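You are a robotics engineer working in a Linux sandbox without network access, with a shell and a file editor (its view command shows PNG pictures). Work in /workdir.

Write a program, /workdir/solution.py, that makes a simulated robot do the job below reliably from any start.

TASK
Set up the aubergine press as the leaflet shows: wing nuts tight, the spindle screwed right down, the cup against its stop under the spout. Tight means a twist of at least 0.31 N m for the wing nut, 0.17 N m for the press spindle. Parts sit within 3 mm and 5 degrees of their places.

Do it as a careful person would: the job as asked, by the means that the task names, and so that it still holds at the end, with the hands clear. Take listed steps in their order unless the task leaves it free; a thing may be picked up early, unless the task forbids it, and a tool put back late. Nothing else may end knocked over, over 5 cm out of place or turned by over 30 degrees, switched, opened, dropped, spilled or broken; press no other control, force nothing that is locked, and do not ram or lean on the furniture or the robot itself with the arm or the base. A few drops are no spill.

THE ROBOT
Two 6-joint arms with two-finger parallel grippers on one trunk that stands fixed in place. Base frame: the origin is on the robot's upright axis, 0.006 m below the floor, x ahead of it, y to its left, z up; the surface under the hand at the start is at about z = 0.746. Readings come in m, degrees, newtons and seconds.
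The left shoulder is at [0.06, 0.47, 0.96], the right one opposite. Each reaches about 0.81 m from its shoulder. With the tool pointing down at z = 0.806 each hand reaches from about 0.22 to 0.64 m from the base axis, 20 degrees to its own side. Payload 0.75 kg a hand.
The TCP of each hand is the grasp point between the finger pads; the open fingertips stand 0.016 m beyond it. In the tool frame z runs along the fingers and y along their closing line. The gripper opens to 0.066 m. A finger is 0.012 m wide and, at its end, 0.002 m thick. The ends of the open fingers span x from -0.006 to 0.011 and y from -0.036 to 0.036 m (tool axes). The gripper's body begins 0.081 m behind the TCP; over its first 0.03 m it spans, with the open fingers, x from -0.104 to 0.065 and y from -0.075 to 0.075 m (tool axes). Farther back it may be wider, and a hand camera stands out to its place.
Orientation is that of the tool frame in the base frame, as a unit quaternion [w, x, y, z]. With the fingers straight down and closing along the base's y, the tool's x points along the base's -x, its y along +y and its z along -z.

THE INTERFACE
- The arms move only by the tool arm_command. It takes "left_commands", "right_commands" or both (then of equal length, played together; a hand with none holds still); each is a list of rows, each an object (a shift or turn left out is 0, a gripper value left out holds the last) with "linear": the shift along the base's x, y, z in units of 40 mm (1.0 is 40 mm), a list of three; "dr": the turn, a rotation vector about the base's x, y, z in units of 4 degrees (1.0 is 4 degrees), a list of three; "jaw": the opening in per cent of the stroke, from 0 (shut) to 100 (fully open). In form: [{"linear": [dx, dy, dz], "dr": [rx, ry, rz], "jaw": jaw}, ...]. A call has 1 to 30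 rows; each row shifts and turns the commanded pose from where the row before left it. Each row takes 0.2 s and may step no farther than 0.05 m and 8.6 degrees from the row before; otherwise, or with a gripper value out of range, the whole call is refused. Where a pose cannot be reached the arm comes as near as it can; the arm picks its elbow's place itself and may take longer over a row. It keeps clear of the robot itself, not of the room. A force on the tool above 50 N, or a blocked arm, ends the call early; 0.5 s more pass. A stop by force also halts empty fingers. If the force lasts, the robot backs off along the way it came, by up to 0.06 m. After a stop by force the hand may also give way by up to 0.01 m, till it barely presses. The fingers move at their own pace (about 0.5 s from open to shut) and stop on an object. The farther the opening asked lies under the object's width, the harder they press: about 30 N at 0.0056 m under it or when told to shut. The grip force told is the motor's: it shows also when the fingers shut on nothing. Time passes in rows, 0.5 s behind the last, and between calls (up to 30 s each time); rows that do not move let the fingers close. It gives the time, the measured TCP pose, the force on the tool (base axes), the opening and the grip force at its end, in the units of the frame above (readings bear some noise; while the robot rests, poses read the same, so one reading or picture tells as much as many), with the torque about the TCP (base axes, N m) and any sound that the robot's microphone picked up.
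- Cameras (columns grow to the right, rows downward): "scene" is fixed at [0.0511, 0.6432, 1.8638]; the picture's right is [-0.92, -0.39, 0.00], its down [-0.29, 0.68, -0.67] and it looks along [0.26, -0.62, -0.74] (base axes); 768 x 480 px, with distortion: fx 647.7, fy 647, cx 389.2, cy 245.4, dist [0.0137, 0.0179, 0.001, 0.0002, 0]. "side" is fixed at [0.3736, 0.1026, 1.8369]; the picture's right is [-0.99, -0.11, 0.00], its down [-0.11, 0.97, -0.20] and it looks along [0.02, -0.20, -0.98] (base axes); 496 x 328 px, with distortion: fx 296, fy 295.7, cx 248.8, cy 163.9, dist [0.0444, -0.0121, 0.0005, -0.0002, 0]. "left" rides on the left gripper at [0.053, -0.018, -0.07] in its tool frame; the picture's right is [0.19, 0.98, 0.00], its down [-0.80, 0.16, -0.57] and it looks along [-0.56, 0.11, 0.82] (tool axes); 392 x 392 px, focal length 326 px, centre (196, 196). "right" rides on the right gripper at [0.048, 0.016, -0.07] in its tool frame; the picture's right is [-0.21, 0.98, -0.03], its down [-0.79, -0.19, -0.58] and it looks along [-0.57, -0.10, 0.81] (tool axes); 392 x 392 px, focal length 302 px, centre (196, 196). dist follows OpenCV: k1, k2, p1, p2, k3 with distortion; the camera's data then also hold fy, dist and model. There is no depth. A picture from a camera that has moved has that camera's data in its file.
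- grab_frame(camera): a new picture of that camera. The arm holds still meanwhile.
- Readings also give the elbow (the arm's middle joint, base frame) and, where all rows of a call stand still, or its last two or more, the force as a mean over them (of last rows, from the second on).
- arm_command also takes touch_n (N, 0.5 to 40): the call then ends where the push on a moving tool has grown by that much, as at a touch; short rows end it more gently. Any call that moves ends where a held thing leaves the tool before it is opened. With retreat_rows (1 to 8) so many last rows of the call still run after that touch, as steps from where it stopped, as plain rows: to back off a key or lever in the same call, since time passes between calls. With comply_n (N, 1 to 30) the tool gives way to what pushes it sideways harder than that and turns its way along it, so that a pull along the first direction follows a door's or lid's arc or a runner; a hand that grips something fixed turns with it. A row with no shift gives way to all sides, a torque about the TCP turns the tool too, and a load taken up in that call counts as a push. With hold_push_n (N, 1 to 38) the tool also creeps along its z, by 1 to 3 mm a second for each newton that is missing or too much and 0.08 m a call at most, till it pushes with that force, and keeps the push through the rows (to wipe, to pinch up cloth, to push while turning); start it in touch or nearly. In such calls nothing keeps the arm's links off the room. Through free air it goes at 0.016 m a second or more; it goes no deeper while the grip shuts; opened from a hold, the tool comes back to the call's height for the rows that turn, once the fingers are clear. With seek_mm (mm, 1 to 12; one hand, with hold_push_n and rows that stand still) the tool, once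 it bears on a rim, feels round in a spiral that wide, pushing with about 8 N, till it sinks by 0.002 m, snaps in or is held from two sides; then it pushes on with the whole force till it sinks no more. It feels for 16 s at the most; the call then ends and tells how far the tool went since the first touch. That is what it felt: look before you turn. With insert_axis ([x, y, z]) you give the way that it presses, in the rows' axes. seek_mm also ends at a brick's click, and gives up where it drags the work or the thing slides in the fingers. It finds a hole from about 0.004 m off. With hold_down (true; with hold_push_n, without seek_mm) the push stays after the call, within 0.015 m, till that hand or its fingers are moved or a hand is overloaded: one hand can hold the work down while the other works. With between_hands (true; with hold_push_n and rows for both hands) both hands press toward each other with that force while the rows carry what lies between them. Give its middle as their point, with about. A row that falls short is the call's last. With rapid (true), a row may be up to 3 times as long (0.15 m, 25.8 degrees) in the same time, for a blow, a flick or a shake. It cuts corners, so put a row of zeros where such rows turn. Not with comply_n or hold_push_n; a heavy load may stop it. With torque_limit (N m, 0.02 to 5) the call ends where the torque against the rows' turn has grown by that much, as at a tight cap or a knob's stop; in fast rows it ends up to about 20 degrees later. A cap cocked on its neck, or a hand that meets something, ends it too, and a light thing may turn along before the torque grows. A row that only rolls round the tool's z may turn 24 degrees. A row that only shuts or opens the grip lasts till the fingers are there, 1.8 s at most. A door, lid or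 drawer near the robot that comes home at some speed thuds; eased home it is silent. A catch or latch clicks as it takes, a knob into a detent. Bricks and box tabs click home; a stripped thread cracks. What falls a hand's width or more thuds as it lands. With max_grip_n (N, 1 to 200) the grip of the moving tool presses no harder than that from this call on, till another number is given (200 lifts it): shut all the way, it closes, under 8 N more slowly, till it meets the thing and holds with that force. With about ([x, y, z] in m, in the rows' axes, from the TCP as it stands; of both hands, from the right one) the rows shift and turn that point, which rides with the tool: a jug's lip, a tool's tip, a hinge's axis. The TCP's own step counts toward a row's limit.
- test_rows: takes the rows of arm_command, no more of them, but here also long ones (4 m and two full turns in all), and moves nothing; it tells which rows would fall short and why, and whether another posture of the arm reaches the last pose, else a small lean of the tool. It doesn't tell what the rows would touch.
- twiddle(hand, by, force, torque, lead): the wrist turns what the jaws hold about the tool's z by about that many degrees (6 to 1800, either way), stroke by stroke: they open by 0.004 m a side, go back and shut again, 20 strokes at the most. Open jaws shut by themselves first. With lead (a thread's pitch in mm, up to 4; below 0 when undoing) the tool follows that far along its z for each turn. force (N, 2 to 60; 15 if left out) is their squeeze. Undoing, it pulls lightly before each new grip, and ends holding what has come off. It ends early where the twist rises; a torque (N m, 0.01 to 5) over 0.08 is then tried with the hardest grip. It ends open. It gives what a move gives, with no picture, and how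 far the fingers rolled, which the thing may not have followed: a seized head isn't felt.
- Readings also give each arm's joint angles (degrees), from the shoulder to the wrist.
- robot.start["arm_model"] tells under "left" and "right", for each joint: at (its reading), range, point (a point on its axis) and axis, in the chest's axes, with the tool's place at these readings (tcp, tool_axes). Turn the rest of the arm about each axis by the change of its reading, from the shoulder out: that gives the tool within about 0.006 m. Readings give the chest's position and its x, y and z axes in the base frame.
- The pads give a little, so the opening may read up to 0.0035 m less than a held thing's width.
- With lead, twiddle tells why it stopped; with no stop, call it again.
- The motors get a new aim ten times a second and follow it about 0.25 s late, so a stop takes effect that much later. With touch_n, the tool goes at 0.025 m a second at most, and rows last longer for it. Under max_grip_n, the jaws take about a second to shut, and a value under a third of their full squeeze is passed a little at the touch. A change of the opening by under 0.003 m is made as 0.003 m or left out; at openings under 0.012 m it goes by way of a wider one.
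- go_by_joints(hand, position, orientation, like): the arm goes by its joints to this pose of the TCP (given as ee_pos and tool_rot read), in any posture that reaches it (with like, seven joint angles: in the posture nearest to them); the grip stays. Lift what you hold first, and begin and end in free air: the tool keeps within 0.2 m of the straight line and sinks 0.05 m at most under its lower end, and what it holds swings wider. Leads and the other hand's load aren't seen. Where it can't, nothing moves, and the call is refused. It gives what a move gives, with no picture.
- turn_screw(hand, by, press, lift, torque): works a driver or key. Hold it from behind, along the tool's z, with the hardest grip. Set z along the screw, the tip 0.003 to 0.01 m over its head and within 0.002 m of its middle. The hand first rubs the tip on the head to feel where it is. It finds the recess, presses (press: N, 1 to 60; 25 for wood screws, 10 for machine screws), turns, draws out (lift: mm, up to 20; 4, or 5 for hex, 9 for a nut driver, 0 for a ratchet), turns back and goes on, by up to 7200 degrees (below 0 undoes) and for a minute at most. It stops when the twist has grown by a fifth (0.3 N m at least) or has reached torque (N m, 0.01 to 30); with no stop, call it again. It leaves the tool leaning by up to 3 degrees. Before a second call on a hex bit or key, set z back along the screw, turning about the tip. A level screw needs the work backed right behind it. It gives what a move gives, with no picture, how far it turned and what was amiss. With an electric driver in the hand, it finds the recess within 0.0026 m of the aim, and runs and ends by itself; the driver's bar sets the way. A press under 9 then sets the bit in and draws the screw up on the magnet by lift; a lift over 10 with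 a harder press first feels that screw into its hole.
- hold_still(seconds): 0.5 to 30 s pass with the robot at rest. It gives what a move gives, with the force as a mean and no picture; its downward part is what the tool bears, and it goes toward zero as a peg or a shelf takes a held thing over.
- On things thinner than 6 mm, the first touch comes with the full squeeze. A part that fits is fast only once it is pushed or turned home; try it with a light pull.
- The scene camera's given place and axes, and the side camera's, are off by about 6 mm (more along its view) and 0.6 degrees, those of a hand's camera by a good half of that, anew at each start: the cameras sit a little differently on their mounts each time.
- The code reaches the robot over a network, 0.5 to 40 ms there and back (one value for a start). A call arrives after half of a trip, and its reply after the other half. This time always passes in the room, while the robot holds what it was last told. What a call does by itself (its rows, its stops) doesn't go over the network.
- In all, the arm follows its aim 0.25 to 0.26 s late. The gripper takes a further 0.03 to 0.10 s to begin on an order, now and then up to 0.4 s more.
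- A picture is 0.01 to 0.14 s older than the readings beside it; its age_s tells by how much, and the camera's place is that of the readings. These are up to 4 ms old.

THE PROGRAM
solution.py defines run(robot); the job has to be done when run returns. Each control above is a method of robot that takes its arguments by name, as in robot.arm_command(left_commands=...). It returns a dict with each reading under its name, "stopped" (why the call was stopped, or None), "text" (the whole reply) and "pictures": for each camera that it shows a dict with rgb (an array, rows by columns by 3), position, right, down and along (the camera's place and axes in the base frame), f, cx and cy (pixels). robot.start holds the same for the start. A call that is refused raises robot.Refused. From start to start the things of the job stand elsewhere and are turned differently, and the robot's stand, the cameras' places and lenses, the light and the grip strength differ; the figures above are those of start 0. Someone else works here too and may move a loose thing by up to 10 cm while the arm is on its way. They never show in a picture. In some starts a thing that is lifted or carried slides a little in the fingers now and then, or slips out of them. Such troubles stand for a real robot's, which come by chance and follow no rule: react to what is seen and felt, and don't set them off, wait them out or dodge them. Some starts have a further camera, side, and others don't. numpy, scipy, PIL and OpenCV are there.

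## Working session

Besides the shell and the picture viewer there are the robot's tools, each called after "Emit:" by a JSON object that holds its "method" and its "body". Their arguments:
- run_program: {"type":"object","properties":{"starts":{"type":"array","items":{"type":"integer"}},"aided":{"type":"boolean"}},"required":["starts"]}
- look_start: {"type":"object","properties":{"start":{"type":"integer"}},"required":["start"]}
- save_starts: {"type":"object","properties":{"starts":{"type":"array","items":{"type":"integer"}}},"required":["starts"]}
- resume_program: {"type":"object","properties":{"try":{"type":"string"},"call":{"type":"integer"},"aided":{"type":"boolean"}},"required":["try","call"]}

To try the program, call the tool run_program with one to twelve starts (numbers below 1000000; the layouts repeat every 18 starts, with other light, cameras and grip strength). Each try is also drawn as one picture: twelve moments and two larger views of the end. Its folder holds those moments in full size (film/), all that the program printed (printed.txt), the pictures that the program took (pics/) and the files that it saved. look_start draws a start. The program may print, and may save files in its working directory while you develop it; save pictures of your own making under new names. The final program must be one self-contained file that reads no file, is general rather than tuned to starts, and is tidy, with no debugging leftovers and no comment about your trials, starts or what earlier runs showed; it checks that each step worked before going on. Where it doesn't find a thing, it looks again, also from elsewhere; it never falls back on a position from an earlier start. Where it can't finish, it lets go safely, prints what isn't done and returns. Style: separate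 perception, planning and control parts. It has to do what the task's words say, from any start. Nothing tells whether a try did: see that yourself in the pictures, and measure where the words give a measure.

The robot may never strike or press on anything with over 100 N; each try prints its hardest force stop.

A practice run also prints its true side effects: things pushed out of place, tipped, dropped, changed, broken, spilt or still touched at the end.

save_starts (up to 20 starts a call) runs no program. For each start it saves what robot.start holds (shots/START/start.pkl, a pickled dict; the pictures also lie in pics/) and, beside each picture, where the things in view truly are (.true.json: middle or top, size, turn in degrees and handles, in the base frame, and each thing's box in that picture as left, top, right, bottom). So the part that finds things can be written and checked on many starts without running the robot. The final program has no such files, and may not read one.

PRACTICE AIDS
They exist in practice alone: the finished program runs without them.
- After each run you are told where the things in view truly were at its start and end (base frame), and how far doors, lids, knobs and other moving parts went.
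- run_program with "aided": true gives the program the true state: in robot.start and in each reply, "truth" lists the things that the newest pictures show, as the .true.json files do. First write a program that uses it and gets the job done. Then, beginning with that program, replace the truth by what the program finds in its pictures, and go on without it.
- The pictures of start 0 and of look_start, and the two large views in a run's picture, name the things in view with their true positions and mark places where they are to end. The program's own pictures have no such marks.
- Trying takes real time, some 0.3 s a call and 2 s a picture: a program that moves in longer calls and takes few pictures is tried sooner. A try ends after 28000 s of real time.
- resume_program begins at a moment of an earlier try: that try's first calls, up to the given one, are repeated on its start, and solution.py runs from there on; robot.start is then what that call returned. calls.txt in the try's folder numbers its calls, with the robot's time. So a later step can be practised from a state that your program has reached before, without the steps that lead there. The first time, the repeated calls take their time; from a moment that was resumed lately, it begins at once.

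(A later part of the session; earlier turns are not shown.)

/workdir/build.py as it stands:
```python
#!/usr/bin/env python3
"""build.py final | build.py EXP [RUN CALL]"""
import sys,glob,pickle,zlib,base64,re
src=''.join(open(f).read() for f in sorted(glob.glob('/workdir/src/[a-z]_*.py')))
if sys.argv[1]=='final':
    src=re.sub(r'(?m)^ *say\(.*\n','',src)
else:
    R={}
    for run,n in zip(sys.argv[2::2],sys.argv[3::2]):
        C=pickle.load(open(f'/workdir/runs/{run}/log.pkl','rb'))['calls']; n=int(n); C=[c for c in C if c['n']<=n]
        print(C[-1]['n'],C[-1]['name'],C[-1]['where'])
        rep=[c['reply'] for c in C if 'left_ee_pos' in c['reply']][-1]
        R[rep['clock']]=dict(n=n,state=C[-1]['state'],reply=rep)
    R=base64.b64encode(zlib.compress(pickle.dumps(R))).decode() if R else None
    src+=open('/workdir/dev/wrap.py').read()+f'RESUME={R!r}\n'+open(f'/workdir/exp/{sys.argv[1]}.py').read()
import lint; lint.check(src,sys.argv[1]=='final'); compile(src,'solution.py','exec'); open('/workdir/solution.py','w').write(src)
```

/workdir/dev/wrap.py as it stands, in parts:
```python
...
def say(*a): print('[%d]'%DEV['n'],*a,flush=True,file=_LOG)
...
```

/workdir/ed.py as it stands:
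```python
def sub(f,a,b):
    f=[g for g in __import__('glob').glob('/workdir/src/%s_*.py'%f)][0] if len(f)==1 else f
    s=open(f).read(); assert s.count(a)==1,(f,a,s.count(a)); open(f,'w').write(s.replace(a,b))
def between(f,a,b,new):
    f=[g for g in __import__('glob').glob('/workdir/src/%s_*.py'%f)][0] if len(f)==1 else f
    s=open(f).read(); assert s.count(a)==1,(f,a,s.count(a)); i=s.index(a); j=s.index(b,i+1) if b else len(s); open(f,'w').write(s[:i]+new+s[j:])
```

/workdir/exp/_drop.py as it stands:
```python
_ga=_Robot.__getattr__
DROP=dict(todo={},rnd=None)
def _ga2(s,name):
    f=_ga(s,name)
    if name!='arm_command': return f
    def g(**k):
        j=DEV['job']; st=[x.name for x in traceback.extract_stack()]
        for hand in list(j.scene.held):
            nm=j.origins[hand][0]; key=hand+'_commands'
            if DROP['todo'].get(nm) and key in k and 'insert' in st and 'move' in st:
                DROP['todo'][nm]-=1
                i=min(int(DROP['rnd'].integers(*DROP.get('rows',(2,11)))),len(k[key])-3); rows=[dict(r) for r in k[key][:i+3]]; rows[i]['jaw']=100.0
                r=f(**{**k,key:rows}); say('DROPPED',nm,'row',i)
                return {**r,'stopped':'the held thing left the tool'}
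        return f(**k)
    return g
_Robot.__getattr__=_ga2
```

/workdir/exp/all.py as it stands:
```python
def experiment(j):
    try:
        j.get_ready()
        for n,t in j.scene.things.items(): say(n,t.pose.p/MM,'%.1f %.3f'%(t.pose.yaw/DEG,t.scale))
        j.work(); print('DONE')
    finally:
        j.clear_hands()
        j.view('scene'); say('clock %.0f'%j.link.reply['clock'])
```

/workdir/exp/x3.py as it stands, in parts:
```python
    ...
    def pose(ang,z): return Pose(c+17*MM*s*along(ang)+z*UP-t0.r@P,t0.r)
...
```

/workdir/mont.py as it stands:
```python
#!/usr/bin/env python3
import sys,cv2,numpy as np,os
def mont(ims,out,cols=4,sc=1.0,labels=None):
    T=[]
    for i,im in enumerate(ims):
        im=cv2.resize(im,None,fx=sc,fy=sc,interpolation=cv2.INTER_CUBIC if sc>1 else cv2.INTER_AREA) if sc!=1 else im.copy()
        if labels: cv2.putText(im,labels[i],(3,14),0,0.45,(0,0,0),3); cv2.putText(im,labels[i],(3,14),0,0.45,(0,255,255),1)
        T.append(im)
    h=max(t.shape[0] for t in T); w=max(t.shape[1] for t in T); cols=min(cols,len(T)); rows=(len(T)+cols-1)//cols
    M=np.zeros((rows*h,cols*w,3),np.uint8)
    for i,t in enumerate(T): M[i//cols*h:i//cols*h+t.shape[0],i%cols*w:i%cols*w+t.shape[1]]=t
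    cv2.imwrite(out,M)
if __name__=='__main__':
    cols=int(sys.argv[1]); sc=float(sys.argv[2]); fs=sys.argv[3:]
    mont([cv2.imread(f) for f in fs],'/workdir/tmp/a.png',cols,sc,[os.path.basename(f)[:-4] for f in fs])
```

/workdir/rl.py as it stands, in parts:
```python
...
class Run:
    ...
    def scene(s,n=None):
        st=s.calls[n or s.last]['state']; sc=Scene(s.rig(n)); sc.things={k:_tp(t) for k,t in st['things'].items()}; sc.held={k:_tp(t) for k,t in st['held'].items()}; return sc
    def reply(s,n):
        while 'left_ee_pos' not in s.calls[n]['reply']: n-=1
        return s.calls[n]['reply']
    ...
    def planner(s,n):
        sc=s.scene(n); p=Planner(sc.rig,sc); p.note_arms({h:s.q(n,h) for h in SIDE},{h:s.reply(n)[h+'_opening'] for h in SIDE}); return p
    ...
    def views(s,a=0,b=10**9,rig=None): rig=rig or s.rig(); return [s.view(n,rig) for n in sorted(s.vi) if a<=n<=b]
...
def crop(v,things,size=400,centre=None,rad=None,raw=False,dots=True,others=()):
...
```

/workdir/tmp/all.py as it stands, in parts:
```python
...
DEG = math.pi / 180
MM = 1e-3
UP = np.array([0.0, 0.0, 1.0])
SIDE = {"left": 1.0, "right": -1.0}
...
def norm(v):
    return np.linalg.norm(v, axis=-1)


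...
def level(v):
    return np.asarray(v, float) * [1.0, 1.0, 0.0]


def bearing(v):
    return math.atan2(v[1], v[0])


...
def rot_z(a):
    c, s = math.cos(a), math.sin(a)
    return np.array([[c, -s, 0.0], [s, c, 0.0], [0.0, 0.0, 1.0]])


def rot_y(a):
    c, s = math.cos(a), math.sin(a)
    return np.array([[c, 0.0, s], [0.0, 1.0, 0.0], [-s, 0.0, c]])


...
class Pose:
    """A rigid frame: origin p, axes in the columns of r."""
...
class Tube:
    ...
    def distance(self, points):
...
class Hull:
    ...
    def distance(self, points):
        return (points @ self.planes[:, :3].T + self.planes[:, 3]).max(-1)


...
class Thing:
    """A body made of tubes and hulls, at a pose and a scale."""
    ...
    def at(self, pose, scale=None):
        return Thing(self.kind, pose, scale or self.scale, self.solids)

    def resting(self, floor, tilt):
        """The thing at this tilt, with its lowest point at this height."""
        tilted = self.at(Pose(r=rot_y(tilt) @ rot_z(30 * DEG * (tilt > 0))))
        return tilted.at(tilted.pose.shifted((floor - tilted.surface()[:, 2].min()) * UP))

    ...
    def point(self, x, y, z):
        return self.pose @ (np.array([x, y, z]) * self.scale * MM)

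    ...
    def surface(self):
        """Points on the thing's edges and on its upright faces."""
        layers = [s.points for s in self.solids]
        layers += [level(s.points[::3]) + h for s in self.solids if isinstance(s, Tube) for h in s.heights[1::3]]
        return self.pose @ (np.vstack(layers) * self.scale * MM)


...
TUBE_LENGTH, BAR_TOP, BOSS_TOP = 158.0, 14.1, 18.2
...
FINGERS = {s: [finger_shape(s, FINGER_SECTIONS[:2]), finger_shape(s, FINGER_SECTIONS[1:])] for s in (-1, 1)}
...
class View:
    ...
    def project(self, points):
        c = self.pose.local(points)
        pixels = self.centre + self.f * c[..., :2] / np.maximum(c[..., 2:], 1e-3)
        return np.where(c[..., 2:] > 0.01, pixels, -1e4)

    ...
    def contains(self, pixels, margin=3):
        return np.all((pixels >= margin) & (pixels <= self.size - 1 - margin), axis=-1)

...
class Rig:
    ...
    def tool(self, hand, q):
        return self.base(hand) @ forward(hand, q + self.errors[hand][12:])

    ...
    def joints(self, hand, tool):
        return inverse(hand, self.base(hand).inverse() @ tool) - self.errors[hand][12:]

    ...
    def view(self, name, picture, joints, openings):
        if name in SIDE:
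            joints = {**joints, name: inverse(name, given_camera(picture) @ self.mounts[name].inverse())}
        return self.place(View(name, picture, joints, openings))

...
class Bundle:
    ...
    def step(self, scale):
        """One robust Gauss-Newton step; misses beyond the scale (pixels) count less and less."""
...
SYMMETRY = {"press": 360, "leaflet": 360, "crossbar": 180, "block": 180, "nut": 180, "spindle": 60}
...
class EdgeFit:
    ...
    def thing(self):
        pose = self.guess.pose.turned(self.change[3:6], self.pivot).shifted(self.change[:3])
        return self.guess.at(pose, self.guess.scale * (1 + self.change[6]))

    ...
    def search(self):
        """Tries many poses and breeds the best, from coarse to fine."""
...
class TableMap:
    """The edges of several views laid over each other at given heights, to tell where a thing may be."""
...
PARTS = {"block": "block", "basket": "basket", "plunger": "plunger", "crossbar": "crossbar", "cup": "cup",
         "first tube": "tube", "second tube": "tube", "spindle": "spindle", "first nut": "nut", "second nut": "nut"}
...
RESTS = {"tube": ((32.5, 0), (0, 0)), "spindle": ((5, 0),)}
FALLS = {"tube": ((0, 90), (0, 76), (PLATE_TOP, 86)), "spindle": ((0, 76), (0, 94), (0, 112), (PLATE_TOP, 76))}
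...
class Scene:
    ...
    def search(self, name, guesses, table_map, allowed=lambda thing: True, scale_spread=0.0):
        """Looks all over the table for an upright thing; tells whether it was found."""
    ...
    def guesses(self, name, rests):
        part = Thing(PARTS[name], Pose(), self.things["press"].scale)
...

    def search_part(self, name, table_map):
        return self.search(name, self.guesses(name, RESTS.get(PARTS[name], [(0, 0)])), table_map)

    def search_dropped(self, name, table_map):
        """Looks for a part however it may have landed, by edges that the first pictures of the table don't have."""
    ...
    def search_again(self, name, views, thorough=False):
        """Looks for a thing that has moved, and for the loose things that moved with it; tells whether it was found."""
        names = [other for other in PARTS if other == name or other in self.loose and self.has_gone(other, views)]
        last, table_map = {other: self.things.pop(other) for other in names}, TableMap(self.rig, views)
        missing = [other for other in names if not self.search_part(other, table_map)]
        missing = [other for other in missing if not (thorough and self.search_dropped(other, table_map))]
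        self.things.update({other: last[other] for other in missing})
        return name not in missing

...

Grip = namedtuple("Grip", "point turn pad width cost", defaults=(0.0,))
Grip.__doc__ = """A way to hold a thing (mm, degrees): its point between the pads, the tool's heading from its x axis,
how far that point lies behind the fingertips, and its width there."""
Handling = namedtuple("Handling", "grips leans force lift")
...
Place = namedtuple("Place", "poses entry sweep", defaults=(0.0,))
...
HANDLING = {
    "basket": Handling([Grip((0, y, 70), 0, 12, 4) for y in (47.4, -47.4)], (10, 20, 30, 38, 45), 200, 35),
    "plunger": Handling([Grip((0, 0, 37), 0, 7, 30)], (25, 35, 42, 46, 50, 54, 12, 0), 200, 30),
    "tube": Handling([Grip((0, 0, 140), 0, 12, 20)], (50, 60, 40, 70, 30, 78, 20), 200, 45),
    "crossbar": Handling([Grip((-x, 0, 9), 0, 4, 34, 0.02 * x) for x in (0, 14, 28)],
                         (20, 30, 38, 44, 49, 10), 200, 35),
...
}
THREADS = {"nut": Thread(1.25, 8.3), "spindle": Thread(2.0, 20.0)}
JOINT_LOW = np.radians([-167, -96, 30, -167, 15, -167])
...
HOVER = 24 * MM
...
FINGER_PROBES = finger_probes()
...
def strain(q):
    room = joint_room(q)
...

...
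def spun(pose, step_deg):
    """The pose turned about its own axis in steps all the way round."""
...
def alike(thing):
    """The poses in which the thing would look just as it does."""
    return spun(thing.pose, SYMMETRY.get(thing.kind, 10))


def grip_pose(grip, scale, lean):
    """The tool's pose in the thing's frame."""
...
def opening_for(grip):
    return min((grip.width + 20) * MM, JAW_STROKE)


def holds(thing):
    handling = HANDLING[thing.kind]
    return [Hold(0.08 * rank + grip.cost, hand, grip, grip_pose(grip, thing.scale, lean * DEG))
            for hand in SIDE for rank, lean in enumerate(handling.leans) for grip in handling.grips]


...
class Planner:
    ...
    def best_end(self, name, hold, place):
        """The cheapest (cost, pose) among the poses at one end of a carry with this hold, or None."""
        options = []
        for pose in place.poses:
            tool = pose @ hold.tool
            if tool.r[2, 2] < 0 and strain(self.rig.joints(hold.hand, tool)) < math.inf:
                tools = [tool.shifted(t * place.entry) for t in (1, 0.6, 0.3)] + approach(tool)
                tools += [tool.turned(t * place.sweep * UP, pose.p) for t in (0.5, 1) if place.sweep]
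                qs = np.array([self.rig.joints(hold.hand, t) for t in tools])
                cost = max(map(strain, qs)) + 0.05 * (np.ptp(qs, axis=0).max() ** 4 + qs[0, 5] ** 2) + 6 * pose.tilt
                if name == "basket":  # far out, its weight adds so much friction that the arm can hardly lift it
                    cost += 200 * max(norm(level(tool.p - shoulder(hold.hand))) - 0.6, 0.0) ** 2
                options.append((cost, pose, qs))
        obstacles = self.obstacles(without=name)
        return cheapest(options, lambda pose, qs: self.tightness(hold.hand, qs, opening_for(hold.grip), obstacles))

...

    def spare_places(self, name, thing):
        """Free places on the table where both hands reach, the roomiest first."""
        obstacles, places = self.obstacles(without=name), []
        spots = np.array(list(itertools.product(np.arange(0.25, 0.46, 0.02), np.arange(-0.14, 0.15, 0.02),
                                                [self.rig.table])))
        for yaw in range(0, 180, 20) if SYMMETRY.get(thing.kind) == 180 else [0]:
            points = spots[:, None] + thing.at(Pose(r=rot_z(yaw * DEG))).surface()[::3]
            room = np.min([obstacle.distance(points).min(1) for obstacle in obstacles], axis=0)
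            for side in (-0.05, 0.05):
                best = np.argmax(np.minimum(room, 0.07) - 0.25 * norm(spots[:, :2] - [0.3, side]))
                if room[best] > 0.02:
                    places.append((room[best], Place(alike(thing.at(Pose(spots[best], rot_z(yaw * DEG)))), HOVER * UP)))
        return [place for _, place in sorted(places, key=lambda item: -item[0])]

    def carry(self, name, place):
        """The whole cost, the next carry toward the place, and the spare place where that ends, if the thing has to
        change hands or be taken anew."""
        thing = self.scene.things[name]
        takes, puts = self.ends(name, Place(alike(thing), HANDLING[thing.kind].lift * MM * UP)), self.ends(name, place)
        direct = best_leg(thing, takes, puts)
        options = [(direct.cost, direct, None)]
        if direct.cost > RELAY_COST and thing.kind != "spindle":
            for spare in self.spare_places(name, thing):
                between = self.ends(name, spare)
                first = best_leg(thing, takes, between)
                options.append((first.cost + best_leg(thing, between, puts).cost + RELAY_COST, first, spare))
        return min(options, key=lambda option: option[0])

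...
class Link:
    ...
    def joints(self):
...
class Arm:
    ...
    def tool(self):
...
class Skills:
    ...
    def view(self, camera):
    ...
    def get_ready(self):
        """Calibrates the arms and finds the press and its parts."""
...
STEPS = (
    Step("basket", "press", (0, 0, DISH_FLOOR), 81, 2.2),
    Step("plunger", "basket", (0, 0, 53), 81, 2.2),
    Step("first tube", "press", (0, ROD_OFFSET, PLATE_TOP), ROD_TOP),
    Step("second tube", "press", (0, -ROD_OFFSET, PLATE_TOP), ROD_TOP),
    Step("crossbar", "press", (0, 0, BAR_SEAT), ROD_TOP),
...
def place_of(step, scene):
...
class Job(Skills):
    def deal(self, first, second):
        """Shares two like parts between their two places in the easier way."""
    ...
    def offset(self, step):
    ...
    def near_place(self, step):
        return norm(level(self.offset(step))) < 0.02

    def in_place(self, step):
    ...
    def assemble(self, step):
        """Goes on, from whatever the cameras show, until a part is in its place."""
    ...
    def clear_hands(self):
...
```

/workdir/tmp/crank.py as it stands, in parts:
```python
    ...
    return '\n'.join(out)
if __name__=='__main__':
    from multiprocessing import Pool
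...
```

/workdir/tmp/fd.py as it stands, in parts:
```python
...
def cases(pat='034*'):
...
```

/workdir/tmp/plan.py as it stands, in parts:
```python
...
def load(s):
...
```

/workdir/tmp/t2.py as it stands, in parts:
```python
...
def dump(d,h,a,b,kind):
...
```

```bash
cd /workdir && rm -rf src_v32 && cp -r src src_v32 && cat > tmp/e.py <<'EOF'
from ed import *
sub('e','''    def search_part(self, name, table_map):
        return self.search(name, self.guesses(name, RESTS.get(PARTS[name], [(0, 0)])), table_map)
''','''    def search_part(self, name, table_map, near=None):
        return self.search(name, self.guesses(name, RESTS.get(PARTS[name], [(0, 0)])), table_map,
                           lambda thing: not near or norm(level(thing.pose.p - near.pose.p)) < 0.15)
''')
sub('e','''        missing = [other for other in names if not self.search_part(other, table_map)]
''','''        missing = [other for other in names if not self.search_part(other, table_map, not thorough and last[other])]
''')
sub('f','''THREADS = {"nut"''','''SIDELONG = (60, 70, 50, 78, 90, -60, -70, -50, -78, -90)
FALLEN_HANDLING = {
    "tube": Handling([Grip((0, 0, z), 30, 5, 20, 0.015 * (135 - z)) for z in (135, 110, 85)], SIDELONG, 200, 45),
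    "spindle": Handling([Grip((0, 0, 45), turn, 5, 11.6) for turn in (30, 20, 40)], SIDELONG, 200, 45),
}
THREADS = {"nut"''')
sub('f','''    return spun(thing.pose, SYMMETRY.get(thing.kind, 10))
''','''    poses = spun(thing.pose, SYMMETRY.get(thing.kind, 10))
    if thing.fallen and thing.kind == "tube":
        poses += spun(Pose(thing.point(0, 0, TUBE_LENGTH), thing.pose.r @ rot_y(math.pi)), 10)
    return poses
''')
sub('f','''    handling = HANDLING[thing.kind]
''','''    handling = (FALLEN_HANDLING if thing.fallen else HANDLING)[thing.kind]
''')
sub('f','''            tool = pose @ hold.tool
            if tool.r[2, 2] < 0 and strain(self.rig.joints(hold.hand, tool)) < math.inf:''','''            tool = pose @ hold.tool
            cant = abs(tool.r[2, 1])
            if tool.r[2, 2] < 0.01 and cant < 0.25 and strain(self.rig.joints(hold.hand, tool)) < math.inf:''')
sub('f','''qs[0, 5] ** 2) + 6 * pose.tilt''','''qs[0, 5] ** 2) + 6 * cant''')
between('f','    def spare_places','    def carry','''    def spare_places(self, name, thing):
        """Free places on the table where both hands reach, the roomiest first."""
        obstacles, places = self.obstacles(without=name), []
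        laid = thing.resting(self.rig.table, FALLS[thing.kind][0][1] * DEG if thing.fallen else 0.0).pose
        spots = np.array(list(itertools.product(np.arange(0.25, 0.46, 0.02), np.arange(-0.14, 0.15, 0.02), laid.p[2:])))
        for yaw in range(0, 360, 30) if thing.fallen else range(0, SYMMETRY.get(thing.kind, 1), 20):
            axes = rot_z(yaw * DEG) @ laid.r
            points = spots[:, None] + thing.at(Pose(r=axes)).surface()[::3]
            room = np.min([obstacle.distance(points).min(1) for obstacle in obstacles], axis=0)
            for side in (-0.05, 0.05):
                best = np.argmax(np.minimum(room, 0.07) - 0.25 * norm(spots[:, :2] - [0.3, side]))
                if room[best] > 0.02:
                    places.append((room[best], Place(alike(thing.at(Pose(spots[best], axes))), HOVER * UP)))
        return [place for _, place in sorted(places, key=lambda item: -item[0])]

''')
sub('f','''and thing.kind != "spindle":''','''and (thing.kind != "spindle" or thing.fallen):''')
sub('i','''        return norm(level(self.offset(step))) < 0.02
''','''        return norm(level(self.offset(step))) < 0.02 and not self.scene.things[step.name].fallen
''')
EOF
python3 tmp/e.py 2>&1 || PYTHONPATH=. python3 tmp/e.py; cat py lib.py | head -40; cat tmp/x.py; cat tmp/o1.txt tmp/o2.txt
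```

```text
#!/bin/bash
PYTHONPATH=$PYTHONPATH:/workdir:/workdir/tmp exec python3 "$@"
import glob,pickle,json,time,sys,os
_src=''.join(open(f).read() for f in sorted(glob.glob('/workdir/src/[a-z]_*.py')))
open('/workdir/tmp/all.py','w').write(_src)
exec(compile(_src,'/workdir/tmp/all.py','exec'))
np.set_printoptions(precision=2,suppress=True,linewidth=220)
from mont import mont
from tmp.fd import *
import lib
np.set_printoptions(precision=0,suppress=True,linewidth=250)
for R,n,name,V,W,T in cases(sys.argv[1]):
    sc=R.scene(n); sc.things.pop('real bar'); rig=sc.rig; sc.first_views=R.views(0,60,rig)
    kind=PARTS[name]; last=sc.things.pop(name)
    print('==',R.d[-7:],name,[t['tilt'] for t in T]); t0=time.time()
    fixed=[R.view(k,rig) for k in W if R.vi[k][0] not in SIDE]
    for tag,views in (('loc',[R.view(k,rig) for k in V]+fixed),('sur',[R.view(k,rig) for k in W])):
        tm=TableMap(rig,views); out=[]
        for c in sc.candidates(name,sc.guesses(name,RESTS[kind]),tm,4):
            f=sc.fit(name,c,views,resting_leeway(c,4))
            if f:
                b=EdgeFit(rig,f.thing,sc.first_views,resting_leeway(f.thing,0.2),f.others)
                out.append((-f.quality,'%s d%.0f q%.2f w%.2f n%d b%.2f'%('TRUE' if min(norm(mid(f.thing)-t['centre']) for t in T)<9*MM else 'x',norm(level(f.thing.pose.p-last.pose.p))/MM,f.quality,f.weakest,f.count,b.quality)))
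        print('   ',tag,' | '.join(o[1] for o in sorted(out)[:4]),flush=True)
== _start0 first tube [0, 0]
    loc TRUE d11 q0.79 w0.74 n494 b0.62 | x d223 q0.50 w0.49 n206 b0.33
    sur TRUE d10 q0.82 w0.74 n760 b0.64
== _start0 second tube [0, 0]
    loc TRUE d38 q0.81 w0.76 n493 b0.66 | TRUE d103 q0.65 w0.59 n494 b0.73
    sur TRUE d38 q0.82 w0.77 n762 b0.66 | TRUE d103 q0.75 w0.46 n718 b0.73
== _start0 spindle [76]
    loc x d504 q0.62 w0.62 n79 b0.46 | x d503 q0.56 w0.56 n79 b0.40
    sur 
== _start1 first tube [90, 0]
    loc x d286 q0.55 w0.55 n96 b0.29 | x d216 q0.54 w0.43 n114 b0.31 | x d281 q0.54 w0.54 n102 b0.28
    sur 
== _start1 second tube [90, 90]
    loc x d219 q0.53 w0.40 n126 b0.32 | x d280 q0.52 w0.52 n96 b0.28 | x d274 q0.52 w0.52 n102 b0.29 | x d220 q0.51 w0.49 n118 b0.29
    sur 
== _start1 spindle [76]
    loc 
    sur 
== _start2 first tube [0, 0]
    loc TRUE d62 q0.82 w0.80 n447 b0.19 | x d203 q0.62 w0.62 n97 b0.43 | x d201 q0.58 w0.48 n111 b0.38 | x d62 q0.53 w0.43 n459 b0.20
    sur TRUE d62 q0.84 w0.80 n957 b0.19
== _start2 second tube [84, 96]
    loc x d234 q0.61 w0.61 n103 b0.34 | x d234 q0.61 w0.61 n97 b0.40
    sur 
== _start2 spindle [76]
    loc 
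    sur 
== _start4 first tube [0, 0]
    loc TRUE d67 q0.85 w0.82 n436 b0.22 | x d200 q0.54 w0.54 n99 b0.31 | x d270 q0.52 w0.47 n192 b0.33 | x d268 q0.51 w0.46 n206 b0.33
    sur TRUE d67 q0.91 w0.85 n1200 b0.22
== _start4 second tube [0, 0]
    loc TRUE d50 q0.86 w0.84 n497 b0.25 | TRUE d76 q0.83 w0.64 n437 b0.22
    sur TRUE d50 q0.88 w0.83 n995 b0.24 | TRUE d76 q0.87 w0.69 n1198 b0.22
== _start4 spindle [3]
    loc TRUE d64 q0.73 w0.71 n252 b0.69
    sur TRUE d64 q0.79 w0.72 n316 b0.67
== _start5 first tube [0, 0]
    loc TRUE d6 q0.77 w0.66 n459 b0.82 | x d232 q0.58 w0.58 n87 b0.41 | x d238 q0.55 w0.55 n103 b0.43 | x d205 q0.51 w0.51 n103 b0.33
    sur TRUE d6 q0.81 w0.66 n700 b0.82
== _start5 second tube [0, 90]
    loc TRUE d63 q0.83 w0.77 n501 b0.24 | x d201 q0.56 w0.47 n103 b0.41 | x d235 q0.54 w0.54 n103 b0.34 | x d243 q0.53 w0.53 n87 b0.28
    sur TRUE d63 q0.84 w0.77 n972 b0.23
== _start5 spindle [76]
    loc x d618 q0.59 w0.59 n38 b0.36
    sur 
== _start6 first tube [0, 0]
    loc TRUE d7 q0.83 w0.82 n453 b0.85
    sur TRUE d7 q0.86 w0.82 n1008 b0.86
== _start6 second tube [0, 90]
    loc TRUE d61 q0.82 w0.72 n477 b0.86
    sur TRUE d61 q0.83 w0.72 n1011 b0.86
== _start6 spindle [0]
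    loc TRUE d3 q0.84 w0.84 n321 b0.75 | x d602 q0.56 w0.56 n76 b0.36 | x d771 q0.52 w0.43 n74 b0.33
    sur TRUE d3 q0.84 w0.82 n530 b0.75
== _start7 first tube [0, 0]
    loc TRUE d17 q0.78 w0.73 n494 b0.67
    sur TRUE d17 q0.82 w0.73 n888 b0.65
== _start7 second tube [0, 90]
    loc 
    sur 
== _start7 spindle [6]
    loc TRUE d36 q0.70 w0.70 n248 b0.54 | x d559 q0.64 w0.64 n75 b0.46
    sur TRUE d36 q0.73 w0.69 n497 b0.56
```

```bash
cd /workdir && grep -n "fallen" src/*.py | head -20; cat > tmp/x.py <<'EOF'
from tmp.fd import *
import lib
lib.say=lambda *a:None
out=[]
for R,n,name,V,W,T in cases(sys.argv[1]):
    if max(t['tilt'] for t in T)<20: continue
    sc=R.scene(n); sc.things.pop('real bar'); rig=sc.rig; sc.first_views=R.views(0,60,rig)
    sc.things.pop(name); t0=time.time()
    ok=sc.search_dropped(name,TableMap(rig,[R.view(k,rig) for k in W]))
    if ok:
        t=sc.things[name]; out.append((os.path.basename(R.d),n,name,(t.kind,t.pose.p,t.pose.r,t.scale)))
        print(R.d[-7:],name,mid(t)/MM,'tilt %.0f'%(t.pose.tilt/DEG),'down %.0f'%(bearing(-t.pose.r[2])/DEG),'err %.1f'%(min(norm(mid(t)-x['centre']) for x in T)/MM),'%.0f s'%(time.time()-t0),flush=True)
    else: print(R.d[-7:],name,'not found')
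pickle.dump(out,open(sys.argv[2],'wb'))
EOF
(./py tmp/x.py '034_start[0-2]' tmp/fl1.pkl > tmp/o1.txt 2>&1 &) ; sleep 3; ./py tmp/x.py '034_start[3-7]' tmp/fl2.pkl > tmp/o2.txt 2>&1; sleep 30; cat tmp/o1.txt tmp/o2.txt
```

```text
src/b_shapes.py:119:    def fallen(self):
src/d_vision.py:202:        for height in np.unique(points[:, 2].round(2)) if thing.fallen else heights:
src/e_scene.py:18:    if thing.fallen:
src/e_scene.py:26:    if thing.fallen:
src/f_plan.py:105:    if thing.fallen and thing.kind == "tube":
src/f_plan.py:121:    handling = (FALLEN_HANDLING if thing.fallen else HANDLING)[thing.kind]
src/f_plan.py:366:        laid = thing.resting(self.rig.table, FALLS[thing.kind][0][1] * DEG if thing.fallen else 0.0).pose
src/f_plan.py:368:        for yaw in range(0, 360, 30) if thing.fallen else range(0, SYMMETRY.get(thing.kind, 1), 20):
src/f_plan.py:385:        if direct.cost > RELAY_COST and (thing.kind != "spindle" or thing.fallen):
src/i_steps.py:79:        return norm(level(self.offset(step))) < 0.02 and not self.scene.things[step.name].fallen
_start0 spindle [ 543.44 -378.21  760.68] tilt 77 down -16 err 4.0 59 s
_start1 first tube [ 498.68 -170.79  757.21] tilt 90 down -30 err 2.8 29 s
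_start1 second tube [ 498.76 -170.5   757.25] tilt 89 down -30 err 2.9 31 s
_start1 spindle [ 351.29 -504.09  765.57] tilt 79 down -28 err 3.5 46 s
_start5 second tube [ 556.72 -217.03  825.15] tilt 0 down -16 err 5.2 39 s
_start5 spindle [ 404.47 -535.56  763.39] tilt 76 down -28 err 5.7 53 s
_start6 second tube [ 743.48 -248.29  746.26] tilt 90 down -30 err 2.8 31 s
_start7 second tube [ 598.08 -202.49  828.81] tilt 0 down 17 err 1.7 30 s
```

```bash
cd /workdir && sleep 60; cat tmp/o1.txt; cat > tmp/fp.py <<'EOF'
from tmp.fd import *
import lib
lib.say=lambda *a:None
def staged(R,n,name):
    p=R.planner(n); sc=p.scene; sc.things.pop('real bar',None)
    for st in STEPS:
        if st.name==name: break
        sc.things[st.name]=sc.things[st.name].at(place_of(st,sc).poses[0])
    return p,st
def report(p,st,tag):
    t0=time.time(); cost,leg,spare=p.carry(st.name,place_of(st,p.scene)); t=p.scene.things[st.name]
    s='%s %s mid %s yaw %.0f: cost %.2f %.0f s'%(tag,st.name,(mid(t)/MM).round(),bearing(t.pose.r[:,2])/DEG,cost,time.time()-t0)
    if cost<math.inf:
        h=leg.hold; a,b=leg.start@h.tool,leg.goal@h.tool
        s+=' %s %s z%d L %.0f take lean %.0f cant %.0f put lean %.0f'%('RELAY' if spare else '',h.hand,h.grip.point[2],math.degrees(math.atan2(-h.tool.r[2,0],-h.tool.r[2,2])),180-a.tilt/DEG,a.r[2,1]/DEG,180-b.tilt/DEG)
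        s+=' q %s -> %s'%(np.degrees(p.rig.joints(h.hand,a)).round(),np.degrees(p.rig.joints(h.hand,b)).round())
    print(s,flush=True); return cost,leg,spare
if __name__=='__main__':
    for d,n,name,t in pickle.load(open('tmp/fl1.pkl','rb'))+pickle.load(open('tmp/fl2.pkl','rb')):
        R=Run(d); p,st=staged(R,n,name); p.scene.things[name]=Thing(t[0],Pose(t[1],t[2]),t[3]); report(p,st,d[-7:])
EOF
./py tmp/fp.py
```

```text
_start0 spindle [ 543.44 -378.21  760.68] tilt 77 down -16 err 4.0 59 s
_start1 first tube [ 498.68 -170.79  757.21] tilt 90 down -30 err 2.8 29 s
_start1 second tube [ 498.76 -170.5   757.25] tilt 89 down -30 err 2.9 31 s
_start1 spindle [ 351.29 -504.09  765.57] tilt 79 down -28 err 3.5 46 s
_start2 second tube [ 540.8  -158.74  776.28] tilt 84 down -30 err 0.4 31 s
_start2 spindle [ 250.82 -388.96  758.3 ] tilt 77 down -33 err 1.1 50 s
_start0 spindle mid [ 543. -378.  761.] yaw 116: cost inf 3 s
_start1 first tube mid [ 499. -171.  757.] yaw 158: cost 1.98 7 s RELAY right z135 L 70 take lean 20 cant 0 put lean 20 q [ 48.  42.  87. -29.  50. -96.] -> [57. 55. 61. -4. 87. -6.]
_start1 second tube mid [ 499. -171.  757.] yaw -22: cost 0.21 1 s  right z135 L 60 take lean 31 cant 0 put lean 60 q [ 51.  43.  90. -45.  49. -80.] -> [ 49.  40.  81. -84.  35.  98.]
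_start1 spindle mid [ 351. -504.  766.] yaw 2: cost 0.77 1 s  right z45 L 50 take lean 29 cant -2 put lean 50 q [ -2.  32. 109.  -7.  70.  -4.] -> [ 43.  43.  53.  10.  38. -19.]
_start2 second tube mid [ 541. -159.  776.] yaw -69: cost 1.17 1 s  right z85 L 70 take lean 14 cant 0 put lean 70 q [28. 55. 55. 13. 69. 93.] -> [  23.   56.   67.   85.   54. -114.]
_start2 spindle mid [ 251. -389.  758.] yaw -7: cost 1.15 1 s  right z45 L 50 take lean 27 cant 3 put lean 50 q [ 13.  21. 134.  12.  50.   9.] -> [ 42.  45.  47.  11.  38. -15.]
_start5 second tube mid [ 557. -217.  825.] yaw -16: cost 0.17 0 s  right z140 L 50 take lean 50 cant 0 put lean 50 q [ 16.  29.  96.  68.  38. -91.] -> [ 26.  33.  85.  59.  38. -78.]
_start5 spindle mid [ 404. -536.  763.] yaw -65: cost 0.47 1 s  right z45 L 50 take lean 26 cant -2 put lean 50 q [-20.  34. 103.  18.  67.  39.] -> [ 43.  33.  69. -12.  33.  19.]
_start6 second tube mid [ 743. -248.  746.] yaw -19: cost inf 7 s
_start7 second tube mid [ 598. -202.  829.] yaw 17: cost 0.22 0 s  right z140 L 50 take lean 50 cant 0 put lean 50 q [ 13.  36.  84.  69.  40. -88.] -> [ 40.  28.  98. -63.  35.  99.]
```

```bash
cd /workdir && cat > tmp/x.py <<'EOF'
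from tmp.fp import *
ims=[]
for d,n,name,t in pickle.load(open('tmp/fl1.pkl','rb'))+pickle.load(open('tmp/fl2.pkl','rb')):
    R=Run(d); t=Thing(t[0],Pose(t[1],t[2]),t[3])
    if not t.fallen: continue
    V=[v for v in R.views(n-62,n) if v.name in SIDE and v.contains(v.project(mid(t)[None]),0)[0]]
    V.sort(key=lambda v:norm(v.project(mid(t))-[196,130]))
    ims+=crop(V[0],[t],380,centre=mid(t),rad=0.15)
mont(ims,'tmp/a.png',4)
EOF
./py tmp/x.py
```

```text
(no output)
```

View /workdir/tmp/a.png

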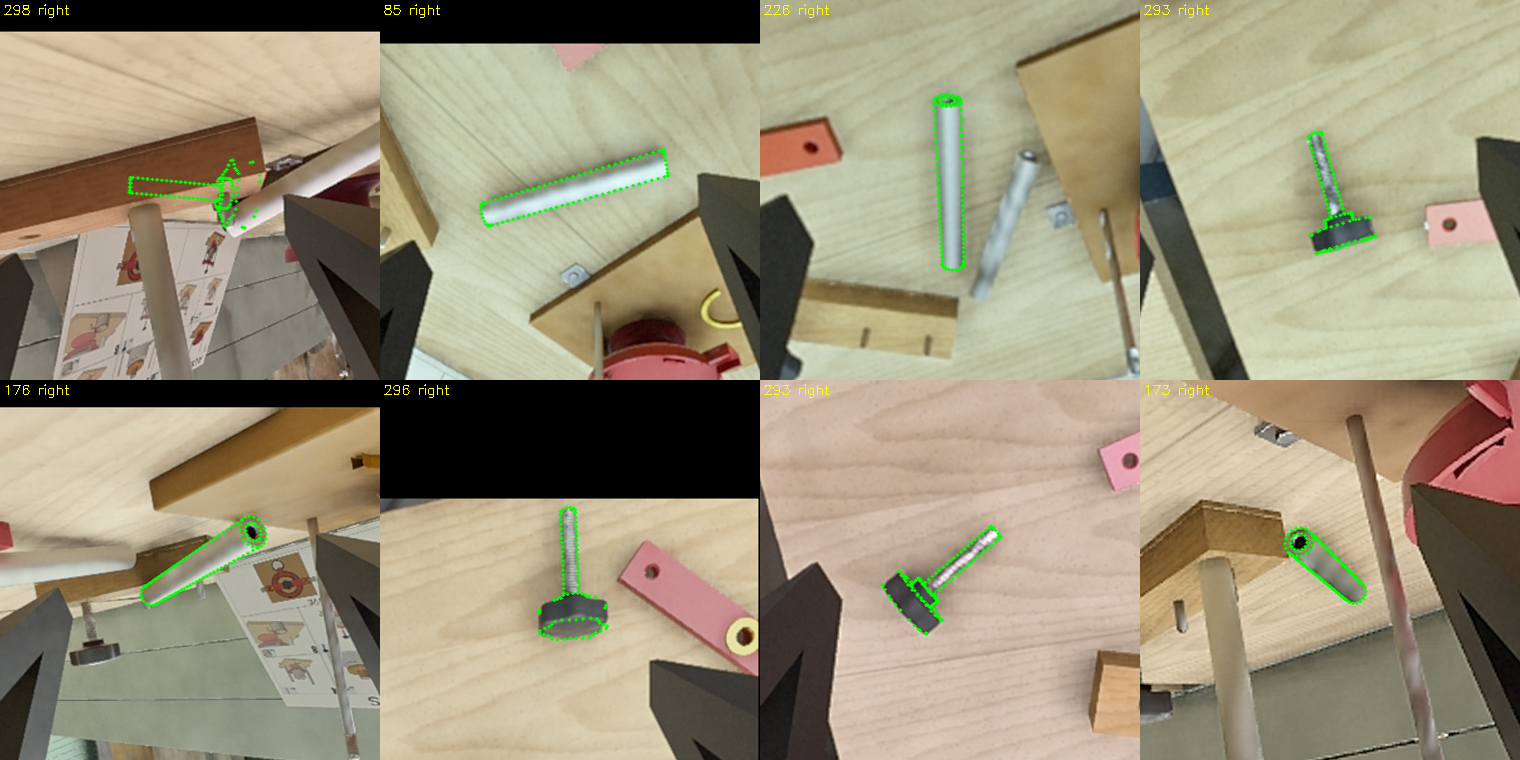

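```bash
cd /workdir && cat > tmp/e.py <<'EOF'
from ed import *
sub('f','''Grip = namedtuple("Grip", "point turn pad width cost", defaults=(0.0,))
Grip.__doc__ = """A way to hold a thing (mm, degrees): its point between the pads, the tool's heading from its x axis,
how far that point lies behind the fingertips, and its width there."""''','''Grip = namedtuple("Grip", "point turn pad width cost play", defaults=(0.0, 20))
Grip.__doc__ = """A way to hold a thing (mm, degrees): its point between the pads, the tool's heading from its x axis,
how far that point lies behind the fingertips, its width there, and how much wider the fingers open."""''')
sub('f','(grip.width + 20) * MM','(grip.width + grip.play) * MM')
between('f','SIDELONG = ','THREADS = ','''SIDELONG = [sign * lean for lean in (60, 70, 50, 80, 40, 30) for sign in (1, -1)]
FALLEN_HANDLING = {
    "tube": Handling([Grip((0, 0, z), 30, 5, 20, 0.015 * (135 - z), 13) for z in (135, 110, 85)], SIDELONG, 200, 45),
    "spindle": Handling([Grip((0, 0, 45), turn, 5, 11.6, 0.0, 12) for turn in (30, 20, 40)], SIDELONG[:8], 200, 45),
}
''')
EOF
PYTHONPATH=. python3 tmp/e.py; ./py tmp/fp.py
```

```text
_start0 spindle mid [ 543. -378.  761.] yaw 116: cost inf 3 s
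_start1 first tube mid [ 499. -171.  757.] yaw 158: cost 2.00 10 s RELAY right z135 L -60 take lean 30 cant -0 put lean 30 q [ 51.  42.  89. -44.  49.  99.] -> [ 62.  46.  83.  28.  31. -55.]
_start1 second tube mid [ 499. -171.  757.] yaw -22: cost 0.21 1 s  right z135 L 60 take lean 31 cant 0 put lean 60 q [ 51.  43.  90. -45.  49. -80.] -> [ 49.  40.  81. -84.  35.  98.]
_start1 spindle mid [ 351. -504.  766.] yaw 2: cost 0.93 0 s  right z45 L 50 take lean 29 cant -2 put lean 50 q [ -2.  32. 109.  -7.  70.  -4.] -> [ 43.  43.  53.  10.  38. -19.]
_start2 second tube mid [ 541. -159.  776.] yaw -69: cost 1.12 1 s  right z110 L 70 take lean 14 cant 0 put lean 70 q [25. 54. 56. 13. 69. 91.] -> [  23.   53.   68.   84.   54. -111.]
_start2 spindle mid [ 251. -389.  758.] yaw -7: cost 1.31 0 s  right z45 L 50 take lean 27 cant 3 put lean 50 q [ 13.  21. 134.  12.  50.   9.] -> [ 42.  45.  47.  11.  38. -15.]
_start5 second tube mid [ 557. -217.  825.] yaw -16: cost 0.17 0 s  right z140 L 50 take lean 50 cant 0 put lean 50 q [ 16.  29.  96.  68.  38. -91.] -> [ 26.  33.  85.  59.  38. -78.]
_start5 spindle mid [ 404. -536.  763.] yaw -65: cost 0.63 0 s  right z45 L 50 take lean 26 cant -2 put lean 50 q [-20.  34. 103.  18.  67.  39.] -> [ 43.  33.  69. -12.  33.  19.]
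_start6 second tube mid [ 743. -248.  746.] yaw -19: cost inf 9 s
_start7 second tube mid [ 598. -202.  829.] yaw 17: cost 0.22 0 s  right z140 L 50 take lean 50 cant 0 put lean 50 q [ 13.  36.  84.  69.  40. -88.] -> [ 40.  28.  98. -63.  35.  99.]
```

```bash
cd /workdir && cat > tmp/x.py <<'EOF'
from lib import *
sp=Thing('spindle',Pose(),0.95)
for z in (28,32,36,45):
    o=[]
    for L in (50,60,70,-50,-60):
        g=grip_pose(Grip((0,0,z),30,5,11.6),0.95,L*DEG)
        f=FINGER_PROBES+[0,0.005,0]; f2=np.vstack([h.points for h in FINGERS[1]])*MM+[0,0.005,0]
        o.append('%d: %.1f/%.1f'%(L,*(sp.distance(g@x[x[:,2]<-0.005]).min()/MM for x in (f,f2))))
    print(z,o)
EOF
./py tmp/x.py; cat > tmp/e.py <<'EOF'
from ed import *
sub('f','Grip((0, 0, 45), turn','Grip((0, 0, 31), turn')
EOF
PYTHONPATH=. python3 tmp/e.py
cp exp/_drop.py exp/drop2.py; cat >> exp/drop2.py <<'EOF'
def experiment(j):
    DROP['rnd']=np.random.default_rng(int(j.link.reply['pictures']['scene']['rgb'].sum())); DROP['rows']=(6,14)
    try:
        j.get_ready(); j.tighten=lambda step: None
        DROP['todo']={'second tube':1,'spindle':1,'first tube':int(DROP['rnd'].integers(2))}
        j.deal(STEPS[2],STEPS[3])
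        for step in (STEPS[2],STEPS[3],STEPS[4],STEPS[7]):
            say("=====", step.name, "clock %.0f" % j.link.reply["clock"])
            j.assemble(step); j.scene.loose.remove(step.name); print(step.name,'ok')
        print('DONE')
    finally:
        j.clear_hands()
        j.view('scene'); say('clock %.0f'%j.link.reply['clock'])
EOF
python3 build.py drop2
```

```text
28 ['50: 0.6/3.5', '60: 6.9/7.6', '70: 10.1/10.2', '-50: 0.4/3.4', '-60: 6.9/7.5']
32 ['50: 0.2/1.9', '60: 5.1/7.6', '70: 10.1/10.2', '-50: 0.2/1.9', '-60: 5.1/7.5']
36 ['50: -3.6/0.2', '60: 2.8/7.6', '70: 10.1/10.2', '-50: -3.6/0.2', '-60: 2.8/7.5']
45 ['50: -5.1/-3.7', '60: -1.9/1.8', '70: 3.3/8.0', '-50: -5.1/-3.7', '-60: -1.9/1.8']
ATTR? {'pt', 'detectAndCompute', '_replace'}
```

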